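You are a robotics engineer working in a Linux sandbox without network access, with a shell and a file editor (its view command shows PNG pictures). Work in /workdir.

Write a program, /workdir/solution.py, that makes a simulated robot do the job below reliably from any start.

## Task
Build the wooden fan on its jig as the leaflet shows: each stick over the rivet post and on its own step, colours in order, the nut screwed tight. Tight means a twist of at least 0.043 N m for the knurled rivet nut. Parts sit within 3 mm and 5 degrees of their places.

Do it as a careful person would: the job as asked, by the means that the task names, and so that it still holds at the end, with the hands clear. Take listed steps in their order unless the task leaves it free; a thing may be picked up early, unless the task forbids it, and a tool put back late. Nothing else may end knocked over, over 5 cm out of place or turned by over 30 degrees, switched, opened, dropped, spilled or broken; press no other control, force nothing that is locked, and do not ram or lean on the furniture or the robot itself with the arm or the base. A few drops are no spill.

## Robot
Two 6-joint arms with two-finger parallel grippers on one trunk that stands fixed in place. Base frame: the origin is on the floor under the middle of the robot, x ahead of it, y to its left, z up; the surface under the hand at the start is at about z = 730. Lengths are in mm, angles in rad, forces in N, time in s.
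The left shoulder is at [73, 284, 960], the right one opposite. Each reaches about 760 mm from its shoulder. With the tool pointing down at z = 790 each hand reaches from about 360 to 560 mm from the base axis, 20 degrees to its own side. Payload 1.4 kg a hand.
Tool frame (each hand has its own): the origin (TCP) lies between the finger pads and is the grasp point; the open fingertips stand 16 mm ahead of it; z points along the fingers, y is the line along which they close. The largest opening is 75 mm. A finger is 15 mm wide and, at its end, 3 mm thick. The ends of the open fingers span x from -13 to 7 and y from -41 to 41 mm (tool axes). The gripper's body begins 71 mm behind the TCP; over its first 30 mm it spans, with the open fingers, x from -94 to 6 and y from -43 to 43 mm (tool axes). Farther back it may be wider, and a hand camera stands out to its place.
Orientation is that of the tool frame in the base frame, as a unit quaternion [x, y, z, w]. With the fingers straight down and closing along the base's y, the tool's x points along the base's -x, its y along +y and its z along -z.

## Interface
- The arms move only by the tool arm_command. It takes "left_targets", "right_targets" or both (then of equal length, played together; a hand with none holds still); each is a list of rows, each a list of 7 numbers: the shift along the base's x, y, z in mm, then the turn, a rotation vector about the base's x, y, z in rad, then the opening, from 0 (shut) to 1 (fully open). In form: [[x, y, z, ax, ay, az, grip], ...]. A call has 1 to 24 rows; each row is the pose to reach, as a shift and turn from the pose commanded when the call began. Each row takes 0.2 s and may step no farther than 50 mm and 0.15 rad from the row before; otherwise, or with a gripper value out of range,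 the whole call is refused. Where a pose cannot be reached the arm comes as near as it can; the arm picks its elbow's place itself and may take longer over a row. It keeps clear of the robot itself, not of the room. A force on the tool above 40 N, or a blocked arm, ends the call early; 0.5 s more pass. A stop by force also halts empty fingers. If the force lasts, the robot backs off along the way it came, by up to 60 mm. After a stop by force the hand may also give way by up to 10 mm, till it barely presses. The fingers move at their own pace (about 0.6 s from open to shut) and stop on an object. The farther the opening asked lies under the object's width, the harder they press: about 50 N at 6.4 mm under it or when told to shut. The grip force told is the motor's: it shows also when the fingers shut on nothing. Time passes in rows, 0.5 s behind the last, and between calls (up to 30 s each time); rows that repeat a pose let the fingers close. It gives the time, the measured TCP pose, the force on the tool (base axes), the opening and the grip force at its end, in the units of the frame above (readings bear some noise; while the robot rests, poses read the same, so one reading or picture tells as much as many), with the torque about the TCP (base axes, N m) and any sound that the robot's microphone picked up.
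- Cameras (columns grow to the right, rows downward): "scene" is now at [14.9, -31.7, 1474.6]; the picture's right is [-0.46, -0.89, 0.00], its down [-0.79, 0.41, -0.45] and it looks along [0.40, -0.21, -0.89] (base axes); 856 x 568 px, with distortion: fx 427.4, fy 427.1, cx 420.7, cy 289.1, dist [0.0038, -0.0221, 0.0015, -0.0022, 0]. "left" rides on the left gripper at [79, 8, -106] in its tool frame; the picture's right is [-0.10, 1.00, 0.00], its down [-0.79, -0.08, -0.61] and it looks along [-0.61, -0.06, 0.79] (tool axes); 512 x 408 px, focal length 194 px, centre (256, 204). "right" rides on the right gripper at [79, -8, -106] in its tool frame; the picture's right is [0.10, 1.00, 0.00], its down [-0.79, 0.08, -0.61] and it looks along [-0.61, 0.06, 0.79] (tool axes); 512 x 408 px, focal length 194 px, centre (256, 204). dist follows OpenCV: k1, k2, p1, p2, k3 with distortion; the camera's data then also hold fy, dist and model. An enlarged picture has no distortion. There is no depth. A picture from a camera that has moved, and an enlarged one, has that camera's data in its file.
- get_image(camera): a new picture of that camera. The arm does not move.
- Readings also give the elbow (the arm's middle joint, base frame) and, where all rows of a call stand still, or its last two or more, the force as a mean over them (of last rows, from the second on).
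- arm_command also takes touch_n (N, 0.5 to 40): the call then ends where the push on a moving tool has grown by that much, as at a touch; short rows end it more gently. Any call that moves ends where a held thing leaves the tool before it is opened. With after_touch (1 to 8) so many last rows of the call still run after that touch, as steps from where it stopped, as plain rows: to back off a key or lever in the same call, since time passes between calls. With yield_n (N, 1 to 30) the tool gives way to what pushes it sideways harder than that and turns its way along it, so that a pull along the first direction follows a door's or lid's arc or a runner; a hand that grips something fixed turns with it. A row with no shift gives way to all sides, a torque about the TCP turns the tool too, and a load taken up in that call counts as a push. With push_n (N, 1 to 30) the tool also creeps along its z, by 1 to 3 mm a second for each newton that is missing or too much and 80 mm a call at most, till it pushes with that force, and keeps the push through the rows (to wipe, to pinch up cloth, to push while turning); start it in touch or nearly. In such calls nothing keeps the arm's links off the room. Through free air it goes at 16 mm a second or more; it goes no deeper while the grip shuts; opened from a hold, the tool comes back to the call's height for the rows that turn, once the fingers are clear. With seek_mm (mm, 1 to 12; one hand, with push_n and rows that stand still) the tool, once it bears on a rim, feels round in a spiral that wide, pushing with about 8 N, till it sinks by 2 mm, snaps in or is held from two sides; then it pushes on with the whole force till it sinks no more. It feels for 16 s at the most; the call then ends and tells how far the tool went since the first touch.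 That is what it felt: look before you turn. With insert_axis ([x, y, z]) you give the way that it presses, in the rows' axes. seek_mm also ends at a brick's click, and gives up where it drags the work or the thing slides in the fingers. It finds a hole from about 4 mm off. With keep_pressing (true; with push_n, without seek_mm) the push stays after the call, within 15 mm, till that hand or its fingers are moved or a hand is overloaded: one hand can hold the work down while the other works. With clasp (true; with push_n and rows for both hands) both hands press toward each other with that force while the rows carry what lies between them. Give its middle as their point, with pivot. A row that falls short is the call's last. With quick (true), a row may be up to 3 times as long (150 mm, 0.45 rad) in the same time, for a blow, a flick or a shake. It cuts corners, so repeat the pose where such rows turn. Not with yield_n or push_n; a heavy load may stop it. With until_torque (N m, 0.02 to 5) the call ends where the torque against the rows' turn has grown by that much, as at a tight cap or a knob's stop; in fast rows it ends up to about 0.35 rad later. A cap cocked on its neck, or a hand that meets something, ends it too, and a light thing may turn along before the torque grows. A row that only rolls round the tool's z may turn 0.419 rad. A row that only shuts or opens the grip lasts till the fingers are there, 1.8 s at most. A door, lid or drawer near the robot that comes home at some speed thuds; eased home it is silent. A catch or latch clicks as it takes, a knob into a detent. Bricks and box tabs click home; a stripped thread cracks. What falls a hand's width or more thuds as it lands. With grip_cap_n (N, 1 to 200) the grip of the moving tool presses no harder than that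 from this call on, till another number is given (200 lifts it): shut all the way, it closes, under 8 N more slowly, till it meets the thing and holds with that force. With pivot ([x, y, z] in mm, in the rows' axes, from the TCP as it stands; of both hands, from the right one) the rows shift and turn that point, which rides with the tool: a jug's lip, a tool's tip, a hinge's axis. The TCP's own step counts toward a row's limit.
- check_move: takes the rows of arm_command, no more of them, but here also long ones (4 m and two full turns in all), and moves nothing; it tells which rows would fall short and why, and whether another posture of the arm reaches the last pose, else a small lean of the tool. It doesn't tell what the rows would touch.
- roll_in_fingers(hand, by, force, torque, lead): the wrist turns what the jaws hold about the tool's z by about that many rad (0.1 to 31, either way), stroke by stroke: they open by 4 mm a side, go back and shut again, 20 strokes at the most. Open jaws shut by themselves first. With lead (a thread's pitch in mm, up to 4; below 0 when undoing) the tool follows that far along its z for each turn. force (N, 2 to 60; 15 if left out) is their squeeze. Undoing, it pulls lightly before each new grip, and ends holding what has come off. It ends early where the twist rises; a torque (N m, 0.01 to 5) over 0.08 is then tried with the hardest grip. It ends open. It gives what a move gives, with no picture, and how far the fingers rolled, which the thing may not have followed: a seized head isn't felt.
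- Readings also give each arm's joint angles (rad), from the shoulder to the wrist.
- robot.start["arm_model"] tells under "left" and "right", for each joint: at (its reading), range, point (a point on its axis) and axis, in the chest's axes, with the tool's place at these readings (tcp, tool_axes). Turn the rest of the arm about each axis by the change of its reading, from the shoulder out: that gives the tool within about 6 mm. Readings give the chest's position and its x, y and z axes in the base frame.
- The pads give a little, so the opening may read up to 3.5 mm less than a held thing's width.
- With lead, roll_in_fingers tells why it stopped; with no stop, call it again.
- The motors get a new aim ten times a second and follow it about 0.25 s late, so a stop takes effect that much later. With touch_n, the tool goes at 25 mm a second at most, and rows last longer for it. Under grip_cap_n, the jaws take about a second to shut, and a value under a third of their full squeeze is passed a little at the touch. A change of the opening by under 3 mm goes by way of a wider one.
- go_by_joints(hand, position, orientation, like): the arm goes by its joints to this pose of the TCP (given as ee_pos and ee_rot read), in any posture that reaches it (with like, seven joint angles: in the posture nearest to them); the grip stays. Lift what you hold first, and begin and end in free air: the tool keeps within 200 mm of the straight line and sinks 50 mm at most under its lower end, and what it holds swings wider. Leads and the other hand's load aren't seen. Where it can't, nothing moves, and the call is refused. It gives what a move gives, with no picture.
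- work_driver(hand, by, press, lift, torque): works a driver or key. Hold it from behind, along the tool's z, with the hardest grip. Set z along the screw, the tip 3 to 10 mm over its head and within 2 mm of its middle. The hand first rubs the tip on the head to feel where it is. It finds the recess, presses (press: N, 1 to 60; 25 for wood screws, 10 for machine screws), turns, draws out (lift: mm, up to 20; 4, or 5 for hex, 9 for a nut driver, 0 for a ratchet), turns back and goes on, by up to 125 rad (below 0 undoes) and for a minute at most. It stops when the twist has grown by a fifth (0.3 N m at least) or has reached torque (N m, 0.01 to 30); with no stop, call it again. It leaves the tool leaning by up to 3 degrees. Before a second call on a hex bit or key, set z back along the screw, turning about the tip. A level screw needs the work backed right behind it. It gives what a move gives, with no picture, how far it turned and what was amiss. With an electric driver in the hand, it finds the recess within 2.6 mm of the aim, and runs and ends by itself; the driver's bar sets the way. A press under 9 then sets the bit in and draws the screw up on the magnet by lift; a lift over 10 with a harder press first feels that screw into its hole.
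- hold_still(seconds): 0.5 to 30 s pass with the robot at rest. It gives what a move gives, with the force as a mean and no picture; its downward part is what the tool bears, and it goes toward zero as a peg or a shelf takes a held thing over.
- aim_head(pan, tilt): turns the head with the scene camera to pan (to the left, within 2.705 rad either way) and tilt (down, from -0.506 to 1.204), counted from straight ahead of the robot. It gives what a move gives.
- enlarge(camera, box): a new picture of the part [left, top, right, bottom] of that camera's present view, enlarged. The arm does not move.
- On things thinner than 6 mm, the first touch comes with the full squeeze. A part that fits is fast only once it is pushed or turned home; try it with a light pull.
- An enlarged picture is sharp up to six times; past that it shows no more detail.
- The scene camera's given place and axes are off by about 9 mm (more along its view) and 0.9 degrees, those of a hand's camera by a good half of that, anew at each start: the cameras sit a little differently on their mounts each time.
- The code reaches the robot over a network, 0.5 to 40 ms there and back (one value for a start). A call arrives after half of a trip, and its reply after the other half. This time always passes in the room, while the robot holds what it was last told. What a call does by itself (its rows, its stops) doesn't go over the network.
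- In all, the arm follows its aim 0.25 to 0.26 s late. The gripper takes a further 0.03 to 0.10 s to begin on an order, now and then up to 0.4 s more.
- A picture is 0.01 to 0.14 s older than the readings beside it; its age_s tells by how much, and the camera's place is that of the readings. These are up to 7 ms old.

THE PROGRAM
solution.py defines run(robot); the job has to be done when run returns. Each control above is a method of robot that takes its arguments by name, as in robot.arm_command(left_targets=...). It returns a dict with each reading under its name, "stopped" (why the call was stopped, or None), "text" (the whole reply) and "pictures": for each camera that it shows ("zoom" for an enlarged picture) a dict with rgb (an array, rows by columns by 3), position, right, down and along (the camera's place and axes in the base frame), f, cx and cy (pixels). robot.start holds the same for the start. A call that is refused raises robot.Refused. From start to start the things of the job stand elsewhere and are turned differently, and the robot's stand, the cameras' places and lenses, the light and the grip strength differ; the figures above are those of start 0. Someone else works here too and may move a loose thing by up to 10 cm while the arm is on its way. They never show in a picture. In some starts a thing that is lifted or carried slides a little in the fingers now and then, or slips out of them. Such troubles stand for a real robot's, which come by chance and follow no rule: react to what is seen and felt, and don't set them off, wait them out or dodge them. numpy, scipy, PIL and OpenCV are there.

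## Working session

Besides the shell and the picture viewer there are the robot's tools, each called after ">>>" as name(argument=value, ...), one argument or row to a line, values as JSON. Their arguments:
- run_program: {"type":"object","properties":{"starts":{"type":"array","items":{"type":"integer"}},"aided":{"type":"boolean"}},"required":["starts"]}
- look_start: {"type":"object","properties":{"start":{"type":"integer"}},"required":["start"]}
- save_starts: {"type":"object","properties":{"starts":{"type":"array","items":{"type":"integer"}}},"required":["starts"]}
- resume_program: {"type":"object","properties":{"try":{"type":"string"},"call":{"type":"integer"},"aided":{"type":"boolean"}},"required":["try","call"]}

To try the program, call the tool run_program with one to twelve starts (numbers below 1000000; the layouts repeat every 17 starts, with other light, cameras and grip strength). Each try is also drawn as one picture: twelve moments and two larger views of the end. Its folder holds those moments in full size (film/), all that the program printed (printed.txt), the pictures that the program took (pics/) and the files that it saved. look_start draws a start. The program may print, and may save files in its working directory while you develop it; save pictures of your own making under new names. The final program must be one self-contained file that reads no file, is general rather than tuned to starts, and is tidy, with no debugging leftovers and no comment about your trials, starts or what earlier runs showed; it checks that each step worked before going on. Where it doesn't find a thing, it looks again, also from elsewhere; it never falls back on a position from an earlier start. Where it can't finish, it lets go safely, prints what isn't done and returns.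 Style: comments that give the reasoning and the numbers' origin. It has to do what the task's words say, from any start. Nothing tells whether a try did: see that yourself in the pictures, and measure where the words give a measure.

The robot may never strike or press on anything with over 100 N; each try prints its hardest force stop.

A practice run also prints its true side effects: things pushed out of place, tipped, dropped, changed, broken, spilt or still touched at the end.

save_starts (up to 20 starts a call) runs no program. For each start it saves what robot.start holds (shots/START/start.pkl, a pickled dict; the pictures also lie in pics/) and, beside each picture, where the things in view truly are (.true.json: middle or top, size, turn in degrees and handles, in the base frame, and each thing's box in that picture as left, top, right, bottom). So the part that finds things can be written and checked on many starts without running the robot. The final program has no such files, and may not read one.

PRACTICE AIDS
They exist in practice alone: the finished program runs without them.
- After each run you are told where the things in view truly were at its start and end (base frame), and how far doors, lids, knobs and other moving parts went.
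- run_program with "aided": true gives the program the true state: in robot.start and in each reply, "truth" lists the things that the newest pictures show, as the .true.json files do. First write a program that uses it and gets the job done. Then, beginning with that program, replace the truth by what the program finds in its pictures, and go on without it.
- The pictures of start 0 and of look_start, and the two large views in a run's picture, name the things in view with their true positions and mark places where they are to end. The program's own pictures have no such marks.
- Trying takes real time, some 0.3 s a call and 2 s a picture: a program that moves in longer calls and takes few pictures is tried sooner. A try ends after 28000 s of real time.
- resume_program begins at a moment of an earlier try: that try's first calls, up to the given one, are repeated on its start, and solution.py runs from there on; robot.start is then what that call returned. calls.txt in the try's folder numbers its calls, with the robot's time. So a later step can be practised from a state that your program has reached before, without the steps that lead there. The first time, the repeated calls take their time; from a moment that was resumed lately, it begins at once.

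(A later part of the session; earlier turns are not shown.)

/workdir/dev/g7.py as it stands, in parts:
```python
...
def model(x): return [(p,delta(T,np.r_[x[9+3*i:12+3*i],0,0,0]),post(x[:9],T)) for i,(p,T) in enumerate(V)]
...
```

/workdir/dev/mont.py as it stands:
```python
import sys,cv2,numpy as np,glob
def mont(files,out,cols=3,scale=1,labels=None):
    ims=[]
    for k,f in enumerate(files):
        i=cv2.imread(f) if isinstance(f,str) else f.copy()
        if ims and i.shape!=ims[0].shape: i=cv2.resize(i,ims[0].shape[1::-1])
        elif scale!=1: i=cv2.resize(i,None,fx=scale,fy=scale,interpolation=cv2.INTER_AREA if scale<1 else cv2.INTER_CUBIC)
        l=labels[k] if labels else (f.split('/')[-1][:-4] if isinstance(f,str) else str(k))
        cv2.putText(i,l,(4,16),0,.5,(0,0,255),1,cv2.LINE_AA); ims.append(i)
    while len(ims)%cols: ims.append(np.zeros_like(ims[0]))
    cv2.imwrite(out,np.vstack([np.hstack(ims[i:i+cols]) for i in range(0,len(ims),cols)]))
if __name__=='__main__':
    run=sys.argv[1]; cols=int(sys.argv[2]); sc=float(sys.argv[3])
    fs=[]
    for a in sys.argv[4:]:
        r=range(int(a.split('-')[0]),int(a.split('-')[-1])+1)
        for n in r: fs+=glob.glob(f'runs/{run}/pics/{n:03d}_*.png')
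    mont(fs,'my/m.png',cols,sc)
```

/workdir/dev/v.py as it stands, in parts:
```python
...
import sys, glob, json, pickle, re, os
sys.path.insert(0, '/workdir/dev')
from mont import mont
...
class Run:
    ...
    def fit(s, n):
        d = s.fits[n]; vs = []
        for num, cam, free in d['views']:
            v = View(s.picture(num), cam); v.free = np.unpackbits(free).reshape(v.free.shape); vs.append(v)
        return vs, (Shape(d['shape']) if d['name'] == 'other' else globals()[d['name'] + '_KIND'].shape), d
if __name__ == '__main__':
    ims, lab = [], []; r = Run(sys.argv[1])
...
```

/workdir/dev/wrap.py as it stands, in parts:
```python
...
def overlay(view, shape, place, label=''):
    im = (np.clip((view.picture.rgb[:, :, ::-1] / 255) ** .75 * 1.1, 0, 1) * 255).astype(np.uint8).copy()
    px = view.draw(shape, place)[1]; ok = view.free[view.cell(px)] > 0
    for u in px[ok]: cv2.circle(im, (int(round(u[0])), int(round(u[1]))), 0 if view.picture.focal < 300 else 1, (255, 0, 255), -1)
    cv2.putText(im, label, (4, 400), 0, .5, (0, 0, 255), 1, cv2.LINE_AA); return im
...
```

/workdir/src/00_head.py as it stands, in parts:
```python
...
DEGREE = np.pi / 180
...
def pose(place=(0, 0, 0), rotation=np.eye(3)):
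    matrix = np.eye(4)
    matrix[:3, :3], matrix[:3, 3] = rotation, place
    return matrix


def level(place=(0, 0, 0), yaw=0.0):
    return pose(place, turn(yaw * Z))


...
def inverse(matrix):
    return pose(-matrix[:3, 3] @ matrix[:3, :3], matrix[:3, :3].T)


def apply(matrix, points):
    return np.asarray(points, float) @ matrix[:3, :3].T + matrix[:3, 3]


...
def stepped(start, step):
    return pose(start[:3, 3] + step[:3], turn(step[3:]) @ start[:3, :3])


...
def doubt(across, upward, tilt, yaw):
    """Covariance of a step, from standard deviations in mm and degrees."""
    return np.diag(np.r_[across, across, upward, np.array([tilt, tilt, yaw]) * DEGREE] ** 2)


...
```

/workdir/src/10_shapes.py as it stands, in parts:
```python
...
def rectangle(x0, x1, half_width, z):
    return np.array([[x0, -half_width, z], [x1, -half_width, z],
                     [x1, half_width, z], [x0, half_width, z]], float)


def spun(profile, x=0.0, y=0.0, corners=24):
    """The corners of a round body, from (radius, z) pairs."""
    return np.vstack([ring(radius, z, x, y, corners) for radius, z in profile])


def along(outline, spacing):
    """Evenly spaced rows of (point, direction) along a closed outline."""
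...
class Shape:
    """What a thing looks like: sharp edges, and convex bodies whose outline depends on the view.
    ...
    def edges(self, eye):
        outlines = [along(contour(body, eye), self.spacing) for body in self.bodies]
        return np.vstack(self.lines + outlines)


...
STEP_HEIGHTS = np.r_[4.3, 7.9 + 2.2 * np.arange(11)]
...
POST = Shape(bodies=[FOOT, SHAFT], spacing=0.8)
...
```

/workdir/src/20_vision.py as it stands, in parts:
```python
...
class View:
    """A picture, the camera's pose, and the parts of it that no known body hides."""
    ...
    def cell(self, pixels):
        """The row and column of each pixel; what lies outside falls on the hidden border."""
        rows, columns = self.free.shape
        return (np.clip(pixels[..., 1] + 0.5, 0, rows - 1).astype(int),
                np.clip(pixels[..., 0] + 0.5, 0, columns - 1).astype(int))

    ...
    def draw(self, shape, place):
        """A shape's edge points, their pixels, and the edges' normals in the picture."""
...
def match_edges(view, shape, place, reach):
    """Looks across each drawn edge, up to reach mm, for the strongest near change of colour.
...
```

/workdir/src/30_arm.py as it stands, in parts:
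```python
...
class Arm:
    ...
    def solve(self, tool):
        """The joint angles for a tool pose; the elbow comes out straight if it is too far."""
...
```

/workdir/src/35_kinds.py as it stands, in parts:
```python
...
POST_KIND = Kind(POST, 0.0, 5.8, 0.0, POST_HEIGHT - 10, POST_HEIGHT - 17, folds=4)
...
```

```bash
cd /workdir; python3 dev/v.py 012_start0 6 0.55 c30 c33 c47 c50 c59 c62 c76 c79 c88 c91 c105 c108 c117 c120 c134 c137; grep -A1 'STATE hover' runs/012_start0/log.txt | grep -v STATE | cut -c1-420; sed -n '31p;60p' runs/012_start0/calls.txt
```

```text
[  61.8 c31] elbow: [182.8, -257.7, 1200.0]|right joints allow a turn about the tool's z of: [2.443, -1.745]|the right tool went since the first touch: [0.2, -0.4, -0.2]|chest position: [-0.2, 0.1, 960.1]|chest axes: [[1.0, 0.0, 0.0001], [0.0, 1.0, -0.0001], [-0.0001, 0.0001, 1.0]]|head pan, tilt: [-0.48, 1.103]
--
[ 106.2 c60] _elbow: [174.0, -262.0, 1204.0]|right joints allow a turn about the tool's z of: [2.443, -1.745]|the right tool went since the first touch: [0.2, 0.2, -0.5]|chest position: [-0.2, 0.1, 960.1]|chest axes: [[1.0, 0.0, 0.0001], [0.0, 1.0, -0.0001], [-0.0001, 0.0001, 1.0]]|head pan, tilt: [-0.48, 1.103]
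--
[ 151.0 c89] _elbow: [172.0, -262.1, 1205.2]|right joints allow a turn about the tool's z of: [2.443, -1.745]|the right tool went since the first touch: [0.2, 0.1, -0.3]|chest position: [-0.2, 0.1, 960.1]|chest axes: [[1.0, 0.0, 0.0001], [0.0, 1.0, -0.0001], [-0.0001, 0.0001, 1.0]]|head pan, tilt: [-0.48, 1.103]
--
[ 196.0 c118] _elbow: [173.0, -262.1, 1204.9]|right joints allow a turn about the tool's z of: [2.443, -1.745]|the right tool went since the first touch: [0.3, 0.0, -0.4]|chest position: [-0.2, 0.1, 960.1]|chest axes: [[1.0, 0.0, 0.0001], [0.0, 1.0, -0.0001], [-0.0001, 0.0001, 1.0]]|head pan, tilt: [-0.48, 1.103]
31 61.8 s arm_command
60 106.2 s arm_command
```

View /workdir/my/m.png

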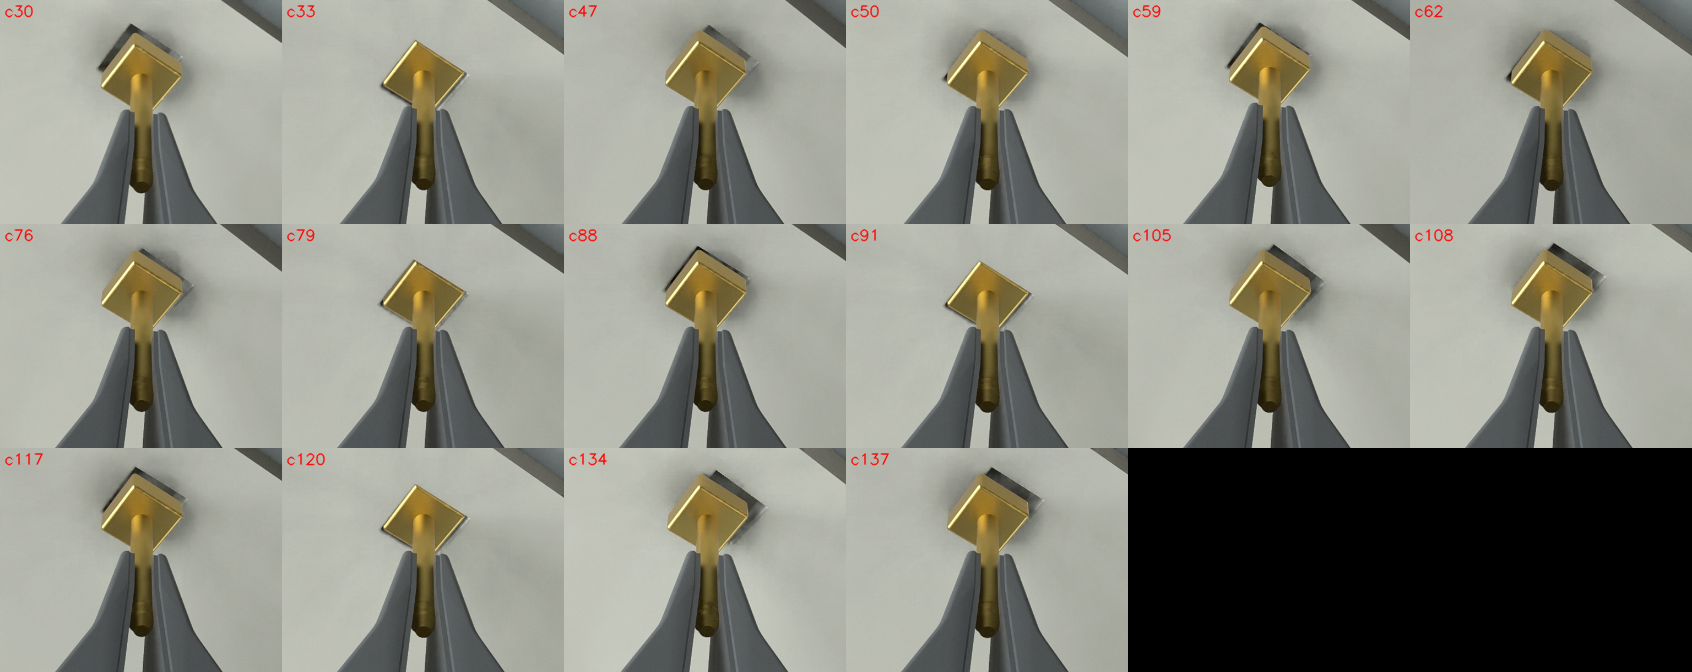

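```bash
cd /workdir; cat > dev/cal.py <<'E'
import sys; sys.path.insert(0,'/workdir/dev')
from v import *
def bundle(items, model, p, prior, names, rounds=(1.5,1,.7,.5,.5), posep=None):
    """items: [views, place, prior]; model(p)->Shape"""
    p=np.array(p,float); p0=p.copy(); n=len(p); steps=[np.zeros(6) for _ in items]
    for reach in rounds:
        S=model(p); Sd=[model(p+1e-3*e) for e in np.eye(n)]; A=np.diag(1/np.array(prior)**2); b=-A@(p-p0); keep=[]; res=[]
        for (vs,place,pr),st in zip(items,steps):
            T=stepped(place,st); Js=[]; R=[]
            for v in vs:
                eye=apply(inverse(T),v.eye); pts,px,nn=v.draw(S,T); seen=v.free[v.cell(px)]>0; r=match_edges(v,S,T,reach)
                E0=S.edges(eye); D=[]
                for s in Sd:
                    E=s.edges(eye)
                    if len(E)!=len(E0) or np.abs(E-E0)[:,:3].max()>.05: D.append(np.zeros(seen.sum())); continue
                    D.append((((E-E0)[seen,:3]/1e-3)@T[:3,:3].T*r[:,3:6]).sum(1))
                Js.append(np.array(D).T); R.append(r)
            r=np.vstack(R); Jp=np.vstack(Js); noise=np.maximum(.05+.3*r[:,2],reach/4); w=r[:,1]/noise**2/(1+(r[:,0]/noise)**2)*.2
            Jx=r[:,3:]; K=np.linalg.inv(pr); Hxx=Jx.T*w@Jx+K; Hxp=Jx.T*w@Jp; gx=Jx.T*w@r[:,0]-K@st
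            A+=Jp.T*w@Jp-Hxp.T@np.linalg.solve(Hxx,Hxp); b+=Jp.T*w@r[:,0]-Hxp.T@np.linalg.solve(Hxx,gx); keep.append((Hxx,Hxp,gx)); res.append(r[:,0])
        d=np.linalg.solve(A,b); p+=d
        steps=[st+np.linalg.solve(H,g-X_@d) for st,(H,X_,g) in zip(steps,keep)]
    print('median',np.median(abs(np.concatenate(res))).round(3),{k:(round(float(a),2),round(float(s),2)) for k,a,s in zip(names.split(),p,np.sqrt(np.diag(np.linalg.inv(A))))})
    return p,steps
def gather(runs,name,every=1,ok=lambda d:True):
    out=[]
    for rn in runs:
        r=Run(rn)
        for i in [i for i,d in enumerate(r.fits) if d['name']==name and d['q']>.7 and ok(d)][::every]:
            vs,sh,d=r.fit(i); out.append([vs,stepped(d['place'],d['step']),d['prior']])
    return out
if __name__=='__main__':
    def jig(p):
        x0,x1,hw,s,r0,r1,w,h,pitch,sx=p
        L=[along(rectangle(x0,x1,hw,0),5.03),along(rectangle(sx-s,sx+s,s,0),1.51)]
        for k,H in enumerate(STEP_HEIGHTS): L.append(along(apply(level(yaw=(5.5-k)*pitch*DEGREE),rectangle(r0,r1,w,H+h)),4.6))
        return Shape(L)
    it=gather(['010_start0'],'JIG',1)+gather(['012_start0'],'JIG',4); print(len(it))
    for i in it: i[2]=doubt(5,5,2,2)
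    bundle(it,jig,[-27,183,165,8.3,127.5,146.5,9.5,0,12.5,0],[2,2,.001,1,1,1,1,1,.3,.001],'x0 x1 hw sock r0 r1 w h pitch sx')
E
python3 dev/cal.py
```

```text
61
median 0.066 {'x0': (-27.14, 0.05), 'x1': (182.73, 0.07), 'hw': (165.0, 0.0), 'sock': (8.08, 0.05), 'r0': (129.04, 0.08), 'r1': (146.76, 0.08), 'w': (9.59, 0.01), 'h': (-0.37, 0.08), 'pitch': (12.49, 0.0), 'sx': (0.0, 0.0)}
```

```bash
cd /workdir; cat > /tmp/t.py <<'E'
import sys; sys.path.insert(0,'/workdir/dev')
from cal import *
def jig(p):
    x0,x1,hw,s,r0,r1,w,h,pitch,sx,sz=p
    L=[along(rectangle(x0,x1,hw,0),5.03),along(rectangle(sx-s,sx+s,s,sz),.71)]
    for k,H in enumerate(STEP_HEIGHTS): L.append(along(apply(level(yaw=(5.5-k)*pitch*DEGREE),rectangle(r0,r1,w,H+h)),4.6))
    return Shape(L)
it=[]
for rn in ('010_start0','012_start0'):
    r=Run(rn)
    for i,d in enumerate(r.fits[:-1]):
        e=r.fits[i+1]
        if d['name']=='JIG' and e['name']=='POST' and e['views'][0][0]==d['views'][0][0]+1:
            P=stepped(e['place'],e['step']); 
            if not 760<P[2,3]<800: continue
            vs,_,_=r.fit(i); Jg=stepped(d['place'],d['step']); v2=r.fit(i+1)[0][0]
            P=apply(vs[0].camera@inverse(v2.camera)@P,POST_KIND.corners)
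            w=View(v2.picture,vs[0].camera,[P[:8],P[8:]],1); w.free&=v2.free
            it.append([vs+[w],Jg,doubt(5,5,2,2)])
print(len(it))
p,st=bundle(it,jig,[-27,183,165,8.3,128,146.5,9.5,0,12.5,0,0],[2,2,.001,1,1,1,1,1,.3,.001,.001],'x0 x1 hw sock r0 r1 w h pitch sx sz')
ims=[overlay(it[k][0][1],jig(p),stepped(it[k][1],st[k])) for k in (0,3)]
def post(p):
    a,h,r,c,rt,H=p
    return Shape([along(rectangle(-a+.3,a-.3,a-.3,h),1.01)][:0],bodies=[np.vstack([rectangle(-a,a,a,z) for z in (0,h)]),spun([(r,h),(r,H-c),(rt,H)])],spacing=.803)
it=gather(['010_start0','012_start0'],'POST',1,lambda d:d['place'][2,3]<731 and d['place'][0,3]<260); print(len(it))
for i in it: i[2]=doubt(5,1.0,.3,3)
p,st=bundle(it,post,[7.85,7,2.9,4,1.8,52],[.5,1,.3,1,.5,.3],'half foot r cone rtip H')
ims+=[overlay(it[k][0][0],post(p),stepped(it[k][1],st[k])) for k in (3,)]
r=Run('012_start0'); ims.append(overlay(r.fit(0)[0][0],POST,pose([0,0,1e4]))); ims[-1]=cv2.imread(r.files[33])
mont([cv2.resize(i[20:330,100:400],None,fx=1.5,fy=1.5,interpolation=cv2.INTER_CUBIC) for i in ims],'/workdir/my/m.png',4,1)
E
python3 /tmp/t.py
```

```text
5
median 0.079 {'x0': (-27.19, 0.04), 'x1': (182.61, 0.23), 'hw': (165.0, 0.0), 'sock': (8.23, 0.02), 'r0': (129.05, 0.23), 'r1': (146.77, 0.24), 'w': (9.55, 0.05), 'h': (-0.46, 0.25), 'pitch': (12.49, 0.01), 'sx': (0.0, 0.0), 'sz': (0.0, 0.0)}
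10
median 0.032 {'half': (7.69, 0.02), 'foot': (8.1, 0.1), 'r': (2.78, 0.01), 'cone': (2.57, 0.23), 'rtip': (1.65, 0.14), 'H': (52.37, 0.22)}
```

View /workdir/my/m.png

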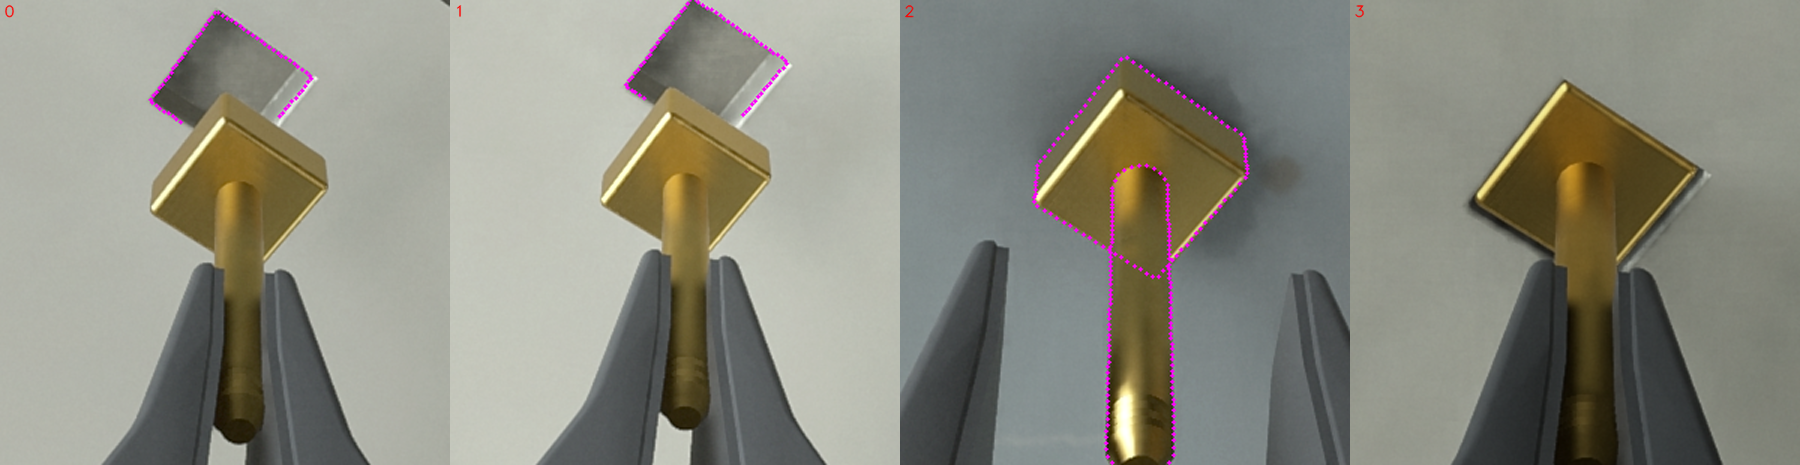

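```bash
cd /workdir && ls -la . src dev my && wc -l src/* dev/*
```

```text
.:
total 88
drwxr-xr-x 10 agent agent  4096 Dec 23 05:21 .
drwxr-xr-x 22 root  root   4096 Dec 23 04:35 ..
drwxr-xr-x  2 agent agent  4096 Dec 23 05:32 __pycache__
drwxr-xr-x  2 agent agent  4096 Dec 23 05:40 dev
drwxr-xr-x  2 agent agent  4096 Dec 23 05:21 my
drwxr-xr-x  2 agent agent  4096 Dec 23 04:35 pics
drwxr-xr-x 20 agent agent  4096 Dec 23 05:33 runs
drwxr-xr-x 19 agent agent  4096 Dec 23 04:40 shots
-rw-r--r--  1 agent agent 44636 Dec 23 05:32 solution.py
drwxr-xr-x  2 agent agent  4096 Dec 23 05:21 src
drwxr-xr-x  3 agent agent  4096 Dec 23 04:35 start0

dev:
total 120
drwxr-xr-x  2 agent agent 4096 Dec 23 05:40 .
drwxr-xr-x 10 agent agent 4096 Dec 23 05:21 ..
-rw-r--r--  1 agent agent 4274 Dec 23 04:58 base0.py
-rwxr-xr-x  1 agent agent  190 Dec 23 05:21 build.sh
-rw-r--r--  1 agent agent 2580 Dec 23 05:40 cal.py
-rw-r--r--  1 agent agent 1716 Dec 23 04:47 e1.py
-rw-r--r--  1 agent agent 1130 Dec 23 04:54 e2.py
-rw-r--r--  1 agent agent 1157 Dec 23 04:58 e3.py
-rw-r--r--  1 agent agent  534 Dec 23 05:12 e4.py
-rw-r--r--  1 agent agent 2372 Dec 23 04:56 f1.py
-rw-r--r--  1 agent agent  824 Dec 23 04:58 f2.py
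-rw-r--r--  1 agent agent 3009 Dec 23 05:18 fing.py
-rw-r--r--  1 agent agent 1308 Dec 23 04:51 g1.py
-rw-r--r--  1 agent agent 1520 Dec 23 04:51 g2.py
-rw-r--r--  1 agent agent 2066 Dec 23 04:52 g3.py
-rw-r--r--  1 agent agent  760 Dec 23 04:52 g4.py
-rw-r--r--  1 agent agent 2847 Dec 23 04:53 g5.py
-rw-r--r--  1 agent agent 2139 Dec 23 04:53 g6.py
-rw-r--r--  1 agent agent 2050 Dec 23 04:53 g7.py
-rw-r--r--  1 agent agent 3766 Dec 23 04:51 geo.py
-rw-r--r--  1 agent agent  992 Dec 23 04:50 mont.py
-rw-r--r--  1 agent agent 1435 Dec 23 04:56 plot.py
-rw-r--r--  1 agent agent 2260 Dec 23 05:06 reach.py
-rw-r--r--  1 agent agent 2138 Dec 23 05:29 v.py
-rw-r--r--  1 agent agent 5004 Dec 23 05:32 wrap.py
-rw-r--r--  1 agent agent 2187 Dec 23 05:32 x0.py
-rw-r--r--  1 agent agent 3439 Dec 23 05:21 x1.py
-rw-r--r--  1 agent agent 1984 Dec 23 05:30 x2.py

my:
total 17928
drwxr-xr-x  2 agent agent    4096 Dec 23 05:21 .
drwxr-xr-x 10 agent agent    4096 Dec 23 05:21 ..
-rw-r--r--  1 agent agent     932 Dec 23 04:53 Tp.pkl
-rw-r--r--  1 agent agent     762 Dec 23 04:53 Tr.pkl
-rw-r--r--  1 agent agent    1242 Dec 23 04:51 Ts.pkl
-rw-r--r--  1 agent agent     922 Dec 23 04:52 Ts2.pkl
-rw-r--r--  1 agent agent 2945390 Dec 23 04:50 a.png
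-rw-r--r--  1 agent agent 2710104 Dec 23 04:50 b.png
-rw-r--r--  1 agent agent   45017 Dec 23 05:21 layouts.pkl
-rw-r--r--  1 agent agent  920724 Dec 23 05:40 m.png
-rw-r--r--  1 agent agent 2850803 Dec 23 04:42 m0.png
-rw-r--r--  1 agent agent 3085752 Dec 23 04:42 m1.png
-rw-r--r--  1 agent agent 2727102 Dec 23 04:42 m2.png
-rw-r--r--  1 agent agent 3037266 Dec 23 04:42 m3.png

src:
total 60
drwxr-xr-x  2 agent agent 4096 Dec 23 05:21 .
drwxr-xr-x 10 agent agent 4096 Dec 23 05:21 ..
-rw-r--r--  1 agent agent 1829 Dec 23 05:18 00_head.py
-rw-r--r--  1 agent agent 5161 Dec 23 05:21 10_shapes.py
-rw-r--r--  1 agent agent 8365 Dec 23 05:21 20_vision.py
-rw-r--r--  1 agent agent 8996 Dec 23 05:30 30_arm.py
-rw-r--r--  1 agent agent 1964 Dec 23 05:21 35_kinds.py
-rw-r--r--  1 agent agent 3864 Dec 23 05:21 40_world.py
-rw-r--r--  1 agent agent 5282 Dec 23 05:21 60_hands.py
   68 src/00_head.py
  121 src/10_shapes.py
  160 src/20_vision.py
  171 src/30_arm.py
   39 src/35_kinds.py
   88 src/40_world.py
  112 src/60_hands.py
   86 dev/base0.py
    3 dev/build.sh
   40 dev/cal.py
   30 dev/e1.py
   25 dev/e2.py
   23 dev/e3.py
   11 dev/e4.py
   31 dev/f1.py
   11 dev/f2.py
   46 dev/fing.py
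   27 dev/g1.py
   25 dev/g2.py
   36 dev/g3.py
   12 dev/g4.py
   48 dev/g5.py
   32 dev/g6.py
   28 dev/g7.py
   67 dev/geo.py
   18 dev/mont.py
   21 dev/plot.py
   35 dev/reach.py
   32 dev/v.py
   69 dev/wrap.py
   33 dev/x0.py
   44 dev/x1.py
   26 dev/x2.py
 1618 total
```

```bash
cd /workdir && cat src/00_head.py src/10_shapes.py src/20_vision.py
```

```text
"""Builds the wooden fan on its jig: post, washer, twelve sticks, washer, nut."""
import cv2
import numpy as np
from scipy.spatial.transform import Rotation

# ------------------------------------------------------------------------------------------
# Poses: 4 x 4 matrices, in mm and rad. A "step" is a shift followed by a rotation vector.
# ------------------------------------------------------------------------------------------

X, Y, Z = np.eye(3)
DEGREE = np.pi / 180


def turn(vector):
    return cv2.Rodrigues(np.asarray(vector, float))[0]


def pose(place=(0, 0, 0), rotation=np.eye(3)):
    matrix = np.eye(4)
    matrix[:3, :3], matrix[:3, 3] = rotation, place
    return matrix


def level(place=(0, 0, 0), yaw=0.0):
    return pose(place, turn(yaw * Z))


def raised(start, height):
    return pose(height * Z) @ start


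def inverse(matrix):
    return pose(-matrix[:3, 3] @ matrix[:3, :3], matrix[:3, :3].T)


def apply(matrix, points):
    return np.asarray(points, float) @ matrix[:3, :3].T + matrix[:3, 3]


def yaw_of(matrix):
    return np.arctan2(matrix[1, 0], matrix[0, 0])


def stepped(start, step):
    return pose(start[:3, 3] + step[:3], turn(step[3:]) @ start[:3, :3])


def step_between(start, end):
    rotation = Rotation.from_matrix(end[:3, :3] @ start[:3, :3].T)
    return np.r_[end[:3, 3] - start[:3, 3], rotation.as_rotvec()]


def length(vectors):
    return np.linalg.norm(vectors, axis=-1)


def unit(vectors):
    return vectors / np.maximum(length(vectors), 1e-9)[..., None]


def doubt(across, upward, tilt, yaw):
    """Covariance of a step, from standard deviations in mm and degrees."""
    return np.diag(np.r_[across, across, upward, np.array([tilt, tilt, yaw]) * DEGREE] ** 2)


class Trouble(Exception):
    """A step did not work out; the text says what was seen or felt."""


# ------------------------------------------------------------------------------------------
# Shapes. The sizes were measured in enlarged pictures of the hand cameras.
# ------------------------------------------------------------------------------------------

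def ring(radius, z, x=0.0, y=0.0, corners=24):
    angles = np.arange(corners) * 2 * np.pi / corners
    return np.c_[x + radius * np.cos(angles), y + radius * np.sin(angles), np.full(corners, z)]


def rectangle(x0, x1, half_width, z):
    return np.array([[x0, -half_width, z], [x1, -half_width, z],
                     [x1, half_width, z], [x0, half_width, z]], float)


def spun(profile, x=0.0, y=0.0, corners=24):
    """The corners of a round body, from (radius, z) pairs."""
    return np.vstack([ring(radius, z, x, y, corners) for radius, z in profile])


def along(outline, spacing):
    """Evenly spaced rows of (point, direction) along a closed outline."""
    sides = np.roll(outline, -1, axis=0) - outline
    lengths = length(sides)
    ends = np.cumsum(lengths)
    count = max(4, int(ends[-1] / spacing))
    at = (np.arange(count) + 0.5) * ends[-1] / count
    side = np.searchsorted(ends, at)
    share = 1 - (ends[side] - at) / lengths[side]
    return np.c_[outline[side] + share[:, None] * sides[side], unit(sides[side])]


def contour(corners, eye):
    """The corners of a convex body that form its outline as seen from the eye."""
    rays = corners - eye
    ahead = unit(rays.mean(axis=0))
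    across = np.linalg.svd(ahead[None])[2][1:]
    flat = rays @ across.T / (rays @ ahead)[:, None]
    return corners[cv2.convexHull(flat.astype(np.float32), returnPoints=False)[:, 0]]


class Shape:
    """What a thing looks like: sharp edges, and convex bodies whose outline depends on the view.

    bulk lists the convex bodies that hide what lies behind the thing.
    """

    def __init__(self, lines=(), bodies=(), bulk=(), spacing=1.0):
        self.lines, self.bodies, self.spacing = list(lines), list(bodies), spacing
        self.bulk = list(bulk) or self.bodies

    def edges(self, eye):
        outlines = [along(contour(body, eye), self.spacing) for body in self.bodies]
        return np.vstack(self.lines + outlines)


# The jig: origin in the middle of the socket, on the plate's top; x along the fan's middle.
TABLE = 730.0
PLATE = TABLE + 12
STEP_ANGLES = (5.5 - np.arange(12)) * 12.5 * DEGREE
STEP_HEIGHTS = np.r_[4.3, 7.9 + 2.2 * np.arange(11)]
STEP_RADIUS = 137.0


def jig_shape():
    lines = [along(rectangle(-27, 183, 165, 0), 5), along(rectangle(-8.3, 8.3, 8.3, 0), 1.5)]
    for angle, height in zip(STEP_ANGLES, STEP_HEIGHTS):
        top = rectangle(STEP_RADIUS - 9.5, STEP_RADIUS + 9.5, 9.5, height)
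        lines.append(along(apply(level(yaw=angle), top), 4.75))
    return Shape(lines, bulk=[rectangle(-27, 183, 165, 0)])


# A stick: origin in the middle of its hole, on its top face; x toward the tip.
STICK_SIDE = np.array([(-9, 3), (-6, 7), (0, 8), (8, 7), (35, 5.5), (155, 11), (165, 8.5), (170, 3)])
DIAMOND_PITCH = 12.6
DIAMONDS = 76.4 + DIAMOND_PITCH * np.arange(7)
HOLE = 3.3


def stick_shape(thickness):
    side = np.c_[STICK_SIDE, np.zeros(len(STICK_SIDE))]
    outline = np.vstack([side * [1, -1, 1], side[::-1]])
    lines = [along(outline, 2), along(ring(HOLE, 0), 0.8)]
    for x, half_width in zip(DIAMONDS, np.linspace(3.0, 5.6, 7)):
        lines.append(along(np.array([[x - 4.9, 0, 0], [x, -half_width, 0],
                                     [x + 4.9, 0, 0], [x, half_width, 0]]), 2.5))
    return Shape(lines, bulk=[np.vstack([outline, outline - thickness * Z])])


# The post: origin under its square foot. Washer and nut: origin in the middle of the top face.
POST_HEIGHT, FOOT_HEIGHT = 52.0, 7.0
WASHER_HEIGHT, NUT_HEIGHT = 4.3, 14.0
FOOT = np.vstack([rectangle(-7.85, 7.85, 7.85, z) for z in (0, FOOT_HEIGHT)])
SHAFT = spun([(2.9, FOOT_HEIGHT), (2.9, POST_HEIGHT - 4), (1.8, POST_HEIGHT)])
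POST = Shape(bodies=[FOOT, SHAFT], spacing=0.8)
WASHER = Shape([along(ring(HOLE, 0), 0.8)], [spun([(8, -0.5), (8, 0.5 - WASHER_HEIGHT)])], spacing=0.8)
NUT = Shape(bodies=[spun([(9, -2), (9, -NUT_HEIGHT)])], spacing=0.8)

# The gripper, in tool axes. A finger's flat end lies 16 mm ahead of the TCP; from there its
# back slopes away and it grows thicker.
TIP, TIP_BACK, TIP_FRONT = 16.0, -5.8, 6.3
PALM = np.array([[x, y, z] for x in (-94, 7) for y in (-62, 62) for z in (-62, -100)], float)


def fingers(width, z, inner, outer):
    """Both fingers from their ends back to z, where they span inner to outer beyond the opening."""
    return [np.array([[x, side * (width / 2 + y), at]
                      for at, faces in ((TIP, (0, 2.8)), (z, (inner, outer)))
                      for x in (TIP_FRONT, TIP_BACK - 0.9 * (TIP - at)) for y in faces])
            for side in (-1, 1)]


def gripper_bulk(width):
    return fingers(width, -14, 0.6, 8.3) + fingers(width, -62, 3, 27) + [PALM]


def fingertips(width, eye):
    """The outline of the fingers' last 24 mm as seen from the eye."""
    edges = Shape(bodies=fingers(width, -14, 0.65, 8.3), spacing=0.7).edges(eye)
    return Shape([edges[edges[:, 2] > TIP - 24]])


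# ------------------------------------------------------------------------------------------
# Seeing: a shape's edges are drawn into a picture and moved until they lie on real edges.
# ------------------------------------------------------------------------------------------

class Picture:
    def __init__(self, data):
        self.rgb = data["rgb"].astype(np.float32)
        self.focal = data["f"]
        self.centre = np.array([data["cx"], data["cy"]]) - 0.5  # given from the pixel's corner
        # The root evens out the grain between dark and bright parts.
        self.tone = cv2.GaussianBlur(np.sqrt(self.rgb), (0, 0), 0.8)


def sample(image, pixels):
    flat = pixels.reshape(len(pixels), -1, 2).astype(np.float32)
    values = cv2.remap(image, flat, None, cv2.INTER_LINEAR, borderMode=cv2.BORDER_REPLICATE)
    return values.reshape(pixels.shape[:-1] + image.shape[2:])


class View:
    """A picture, the camera's pose, and the parts of it that no known body hides."""

    def __init__(self, picture, camera, bodies=(), margin=1.5):
        self.picture, self.camera, self.eye = picture, camera, camera[:3, 3]
        self.free = np.zeros(picture.rgb.shape[:2], np.uint8)
        self.free[3:-3, 3:-3] = 1
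        for body in bodies:
            outline = cv2.convexHull(np.clip(self.project(body), -9000, 9000).astype(np.int32))
            rim = 2 * margin * self.scale(body).min() + 2
            cv2.fillConvexPoly(self.free, outline, 0)
            cv2.polylines(self.free, [outline], True, 0, int(min(rim, 100)))

    def scale(self, points):
        """Pixels for a millimetre at these points."""
        return self.picture.focal / np.maximum((points - self.eye) @ self.camera[:3, 2], 10)

    def project(self, points):
        across = (points - self.eye) @ self.camera[:3, :2]
        return across * self.scale(points)[..., None] + self.picture.centre

    def cell(self, pixels):
        """The row and column of each pixel; what lies outside falls on the hidden border."""
        rows, columns = self.free.shape
        return (np.clip(pixels[..., 1] + 0.5, 0, rows - 1).astype(int),
                np.clip(pixels[..., 0] + 0.5, 0, columns - 1).astype(int))

    def sees(self, points):
        return self.free[self.cell(self.project(points))] > 0

    def colour(self, points):
        return sample(self.picture.rgb, self.project(points))

    def on_plane(self, pixels, z):
        """Where the rays through these pixels meet a level plane."""
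        across = (np.asarray(pixels) - self.picture.centre) / self.picture.focal
        rays = across @ self.camera[:3, :2].T + self.camera[:3, 2]
        return self.eye + rays * ((z - self.eye[2]) / np.minimum(rays[..., 2:], -1e-3))

    def draw(self, shape, place):
        """A shape's edge points, their pixels, and the edges' normals in the picture."""
        edges = shape.edges(apply(inverse(place), self.eye))
        points = apply(place, edges[:, :3])
        pixels = self.project(points)
        ahead = unit(self.project(points + 0.1 * edges[:, 3:] @ place[:3, :3].T) - pixels)
        return points, pixels, ahead[:, ::-1] * [1, -1]


def match_edges(view, shape, place, reach):
    """Looks across each drawn edge, up to reach mm, for the strongest near change of colour.

    Gives for each visible edge point: how far off the change lies (mm), whether it is a clear
    one, the size of a pixel there (mm), and how a step of the shape moves the edge toward it.
    """
    points, pixels, normals = view.draw(shape, place)
    seen = view.free[view.cell(pixels)] > 0
    if not seen.any():
        return np.zeros((0, 9))
    points, pixels, normals = points[seen], pixels[seen], normals[seen]
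    scale = view.scale(points)
    stride = np.maximum(reach * scale, 3.0) / 10
    offsets = stride[:, None] * np.arange(-11, 12)
    across = pixels[:, None] + offsets[..., None] * normals[:, None]
    half = np.maximum(stride, 1.0)[:, None, None] * normals[:, None]
    sideways = half[..., ::-1] * [1, -1]
    change = length(sum(sample(view.picture.tone, across + k * sideways + half)
                        - sample(view.picture.tone, across + k * sideways - half)
                        for k in (-1, 0, 1))) / 3
    before, middle, after = change[:, :-2], change[:, 1:-1], change[:, 2:]
    peaks = np.minimum(middle, 2.5) * (middle >= before) * (middle >= after)
    peaks *= view.free[view.cell(across[:, 1:-1])]
    best = np.argmax(peaks * np.exp(-0.5 * (np.arange(-10, 11) / 8) ** 2), axis=1)
    row = np.arange(len(best))
    before, middle, after = before[row, best], middle[row, best], after[row, best]
    fine = np.clip(0.5 * (before - after) / np.minimum(before - 2 * middle + after, -1e-6), -1, 1)
    off = (best - 10 + fine) * stride / scale
    slant = ((pixels - view.picture.centre) * normals).sum(axis=1) / view.picture.focal
    push = np.c_[normals, -slant] @ view.camera[:3, :3].T
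    return np.c_[off, peaks[row, best] > 0.3, 1 / scale, push, np.cross(points - place[:3, 3], push)]


class Fit:
    """The step that lays a shape on its edges, weighed against the doubt in its pose.

    quality is the share of its visible edge points that then lie on a real edge, and
    doubt is what doubt remains.
    """

    def __init__(self, views, shape, place, prior, reach, step=np.zeros(6)):
        stiffness = np.linalg.inv(prior)
        for span in [*np.geomspace(reach, 0.5, 5), 0.5]:
            rows = np.vstack([match_edges(view, shape, stepped(place, step), span) for view in views])
            off, clear, pixel, moves = rows[:, 0], rows[:, 1], rows[:, 2], rows[:, 3:]
            noise = np.maximum(0.15 + 0.4 * pixel, span / 4)
            # Neighbouring points share their errors, so all together count as 60 at most.
            trust = clear * min(1.0, 60 / max(len(rows), 1)) / noise ** 2
            for _ in range(4):
                weighed = moves.T * (trust / (1 + (off / noise) ** 2))
                certainty = weighed @ moves + stiffness
                change = np.linalg.solve(certainty, weighed @ off - stiffness @ step)
                step, off = step + change, off - moves @ change
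        self.step, self.pose, self.doubt = step, stepped(place, step), np.linalg.inv(certainty)
        self.count = len(rows)
        self.quality = np.sum(clear * (np.abs(off) < 0.2 + 0.7 * pixel)) / max(len(rows), 20)


def scan(view, shape, place, radius, yaws=(0.0,), keep=3):
    """Slides and turns a shape over its plane; gives the steps to where it lies best on edges."""
    grid = max(0.7, radius / 18)
    line = np.arange(-radius, radius + grid / 2, grid)
    shifts = np.array([[x, y, 0] for x in line for y in line], np.float32)
    blur = max(1.0, 0.5 * grid * view.scale(place[:3, 3]))
    soft = cv2.GaussianBlur(view.picture.tone, (0, 0), blur)
    down, right = (blur * slope for slope in np.gradient(soft, axis=(0, 1)))
    tensor = np.dstack([(a * b).sum(axis=2) * view.free
                        for a, b in ((right, right), (right, down), (down, down))])
    steps, scores = [], []
    for yaw in yaws:
        points, _, normals = view.draw(shape, stepped(place, np.r_[0, 0, 0, 0, 0, yaw]))
        some = slice(None, None, len(points) // 150 + 1)
        (u, v), points = normals[some].T, points[some]
        found = tensor[view.cell(view.project(points + shifts[:, None]))]
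        crosswise = np.abs((found * np.c_[u * u, 2 * u * v, v * v]).sum(axis=2))
        lengthwise = np.abs(found[..., 0] + found[..., 2] - crosswise)
        # Change along an edge speaks against it; the cap keeps one glaring edge from winning.
        scores.append(np.clip(np.sqrt(crosswise) - np.sqrt(lengthwise), -0.2, 0.6).mean(axis=1))
        steps.append(np.c_[shifts, np.zeros((len(shifts), 2)), np.full(len(shifts), yaw)])
    steps, scores, best = np.vstack(steps), np.concatenate(scores), []
    for _ in range(keep):
        best.append(steps[np.argmax(scores)])
        scores[length(steps[:, :2] - best[-1][:2]) < 3 * grid] = -1
    return best, grid


def best_fit(views, shape, place, prior, radius, yaws=(0.0,)):
    """The best of the fits that start from the likeliest places within radius."""
    steps, grid = scan(views[0], shape, place, radius, yaws)
    fits = [Fit(views, shape, place, prior, max(1.5, 2 * grid), step) for step in steps]
    return max(fits, key=lambda fit: fit.quality)
```

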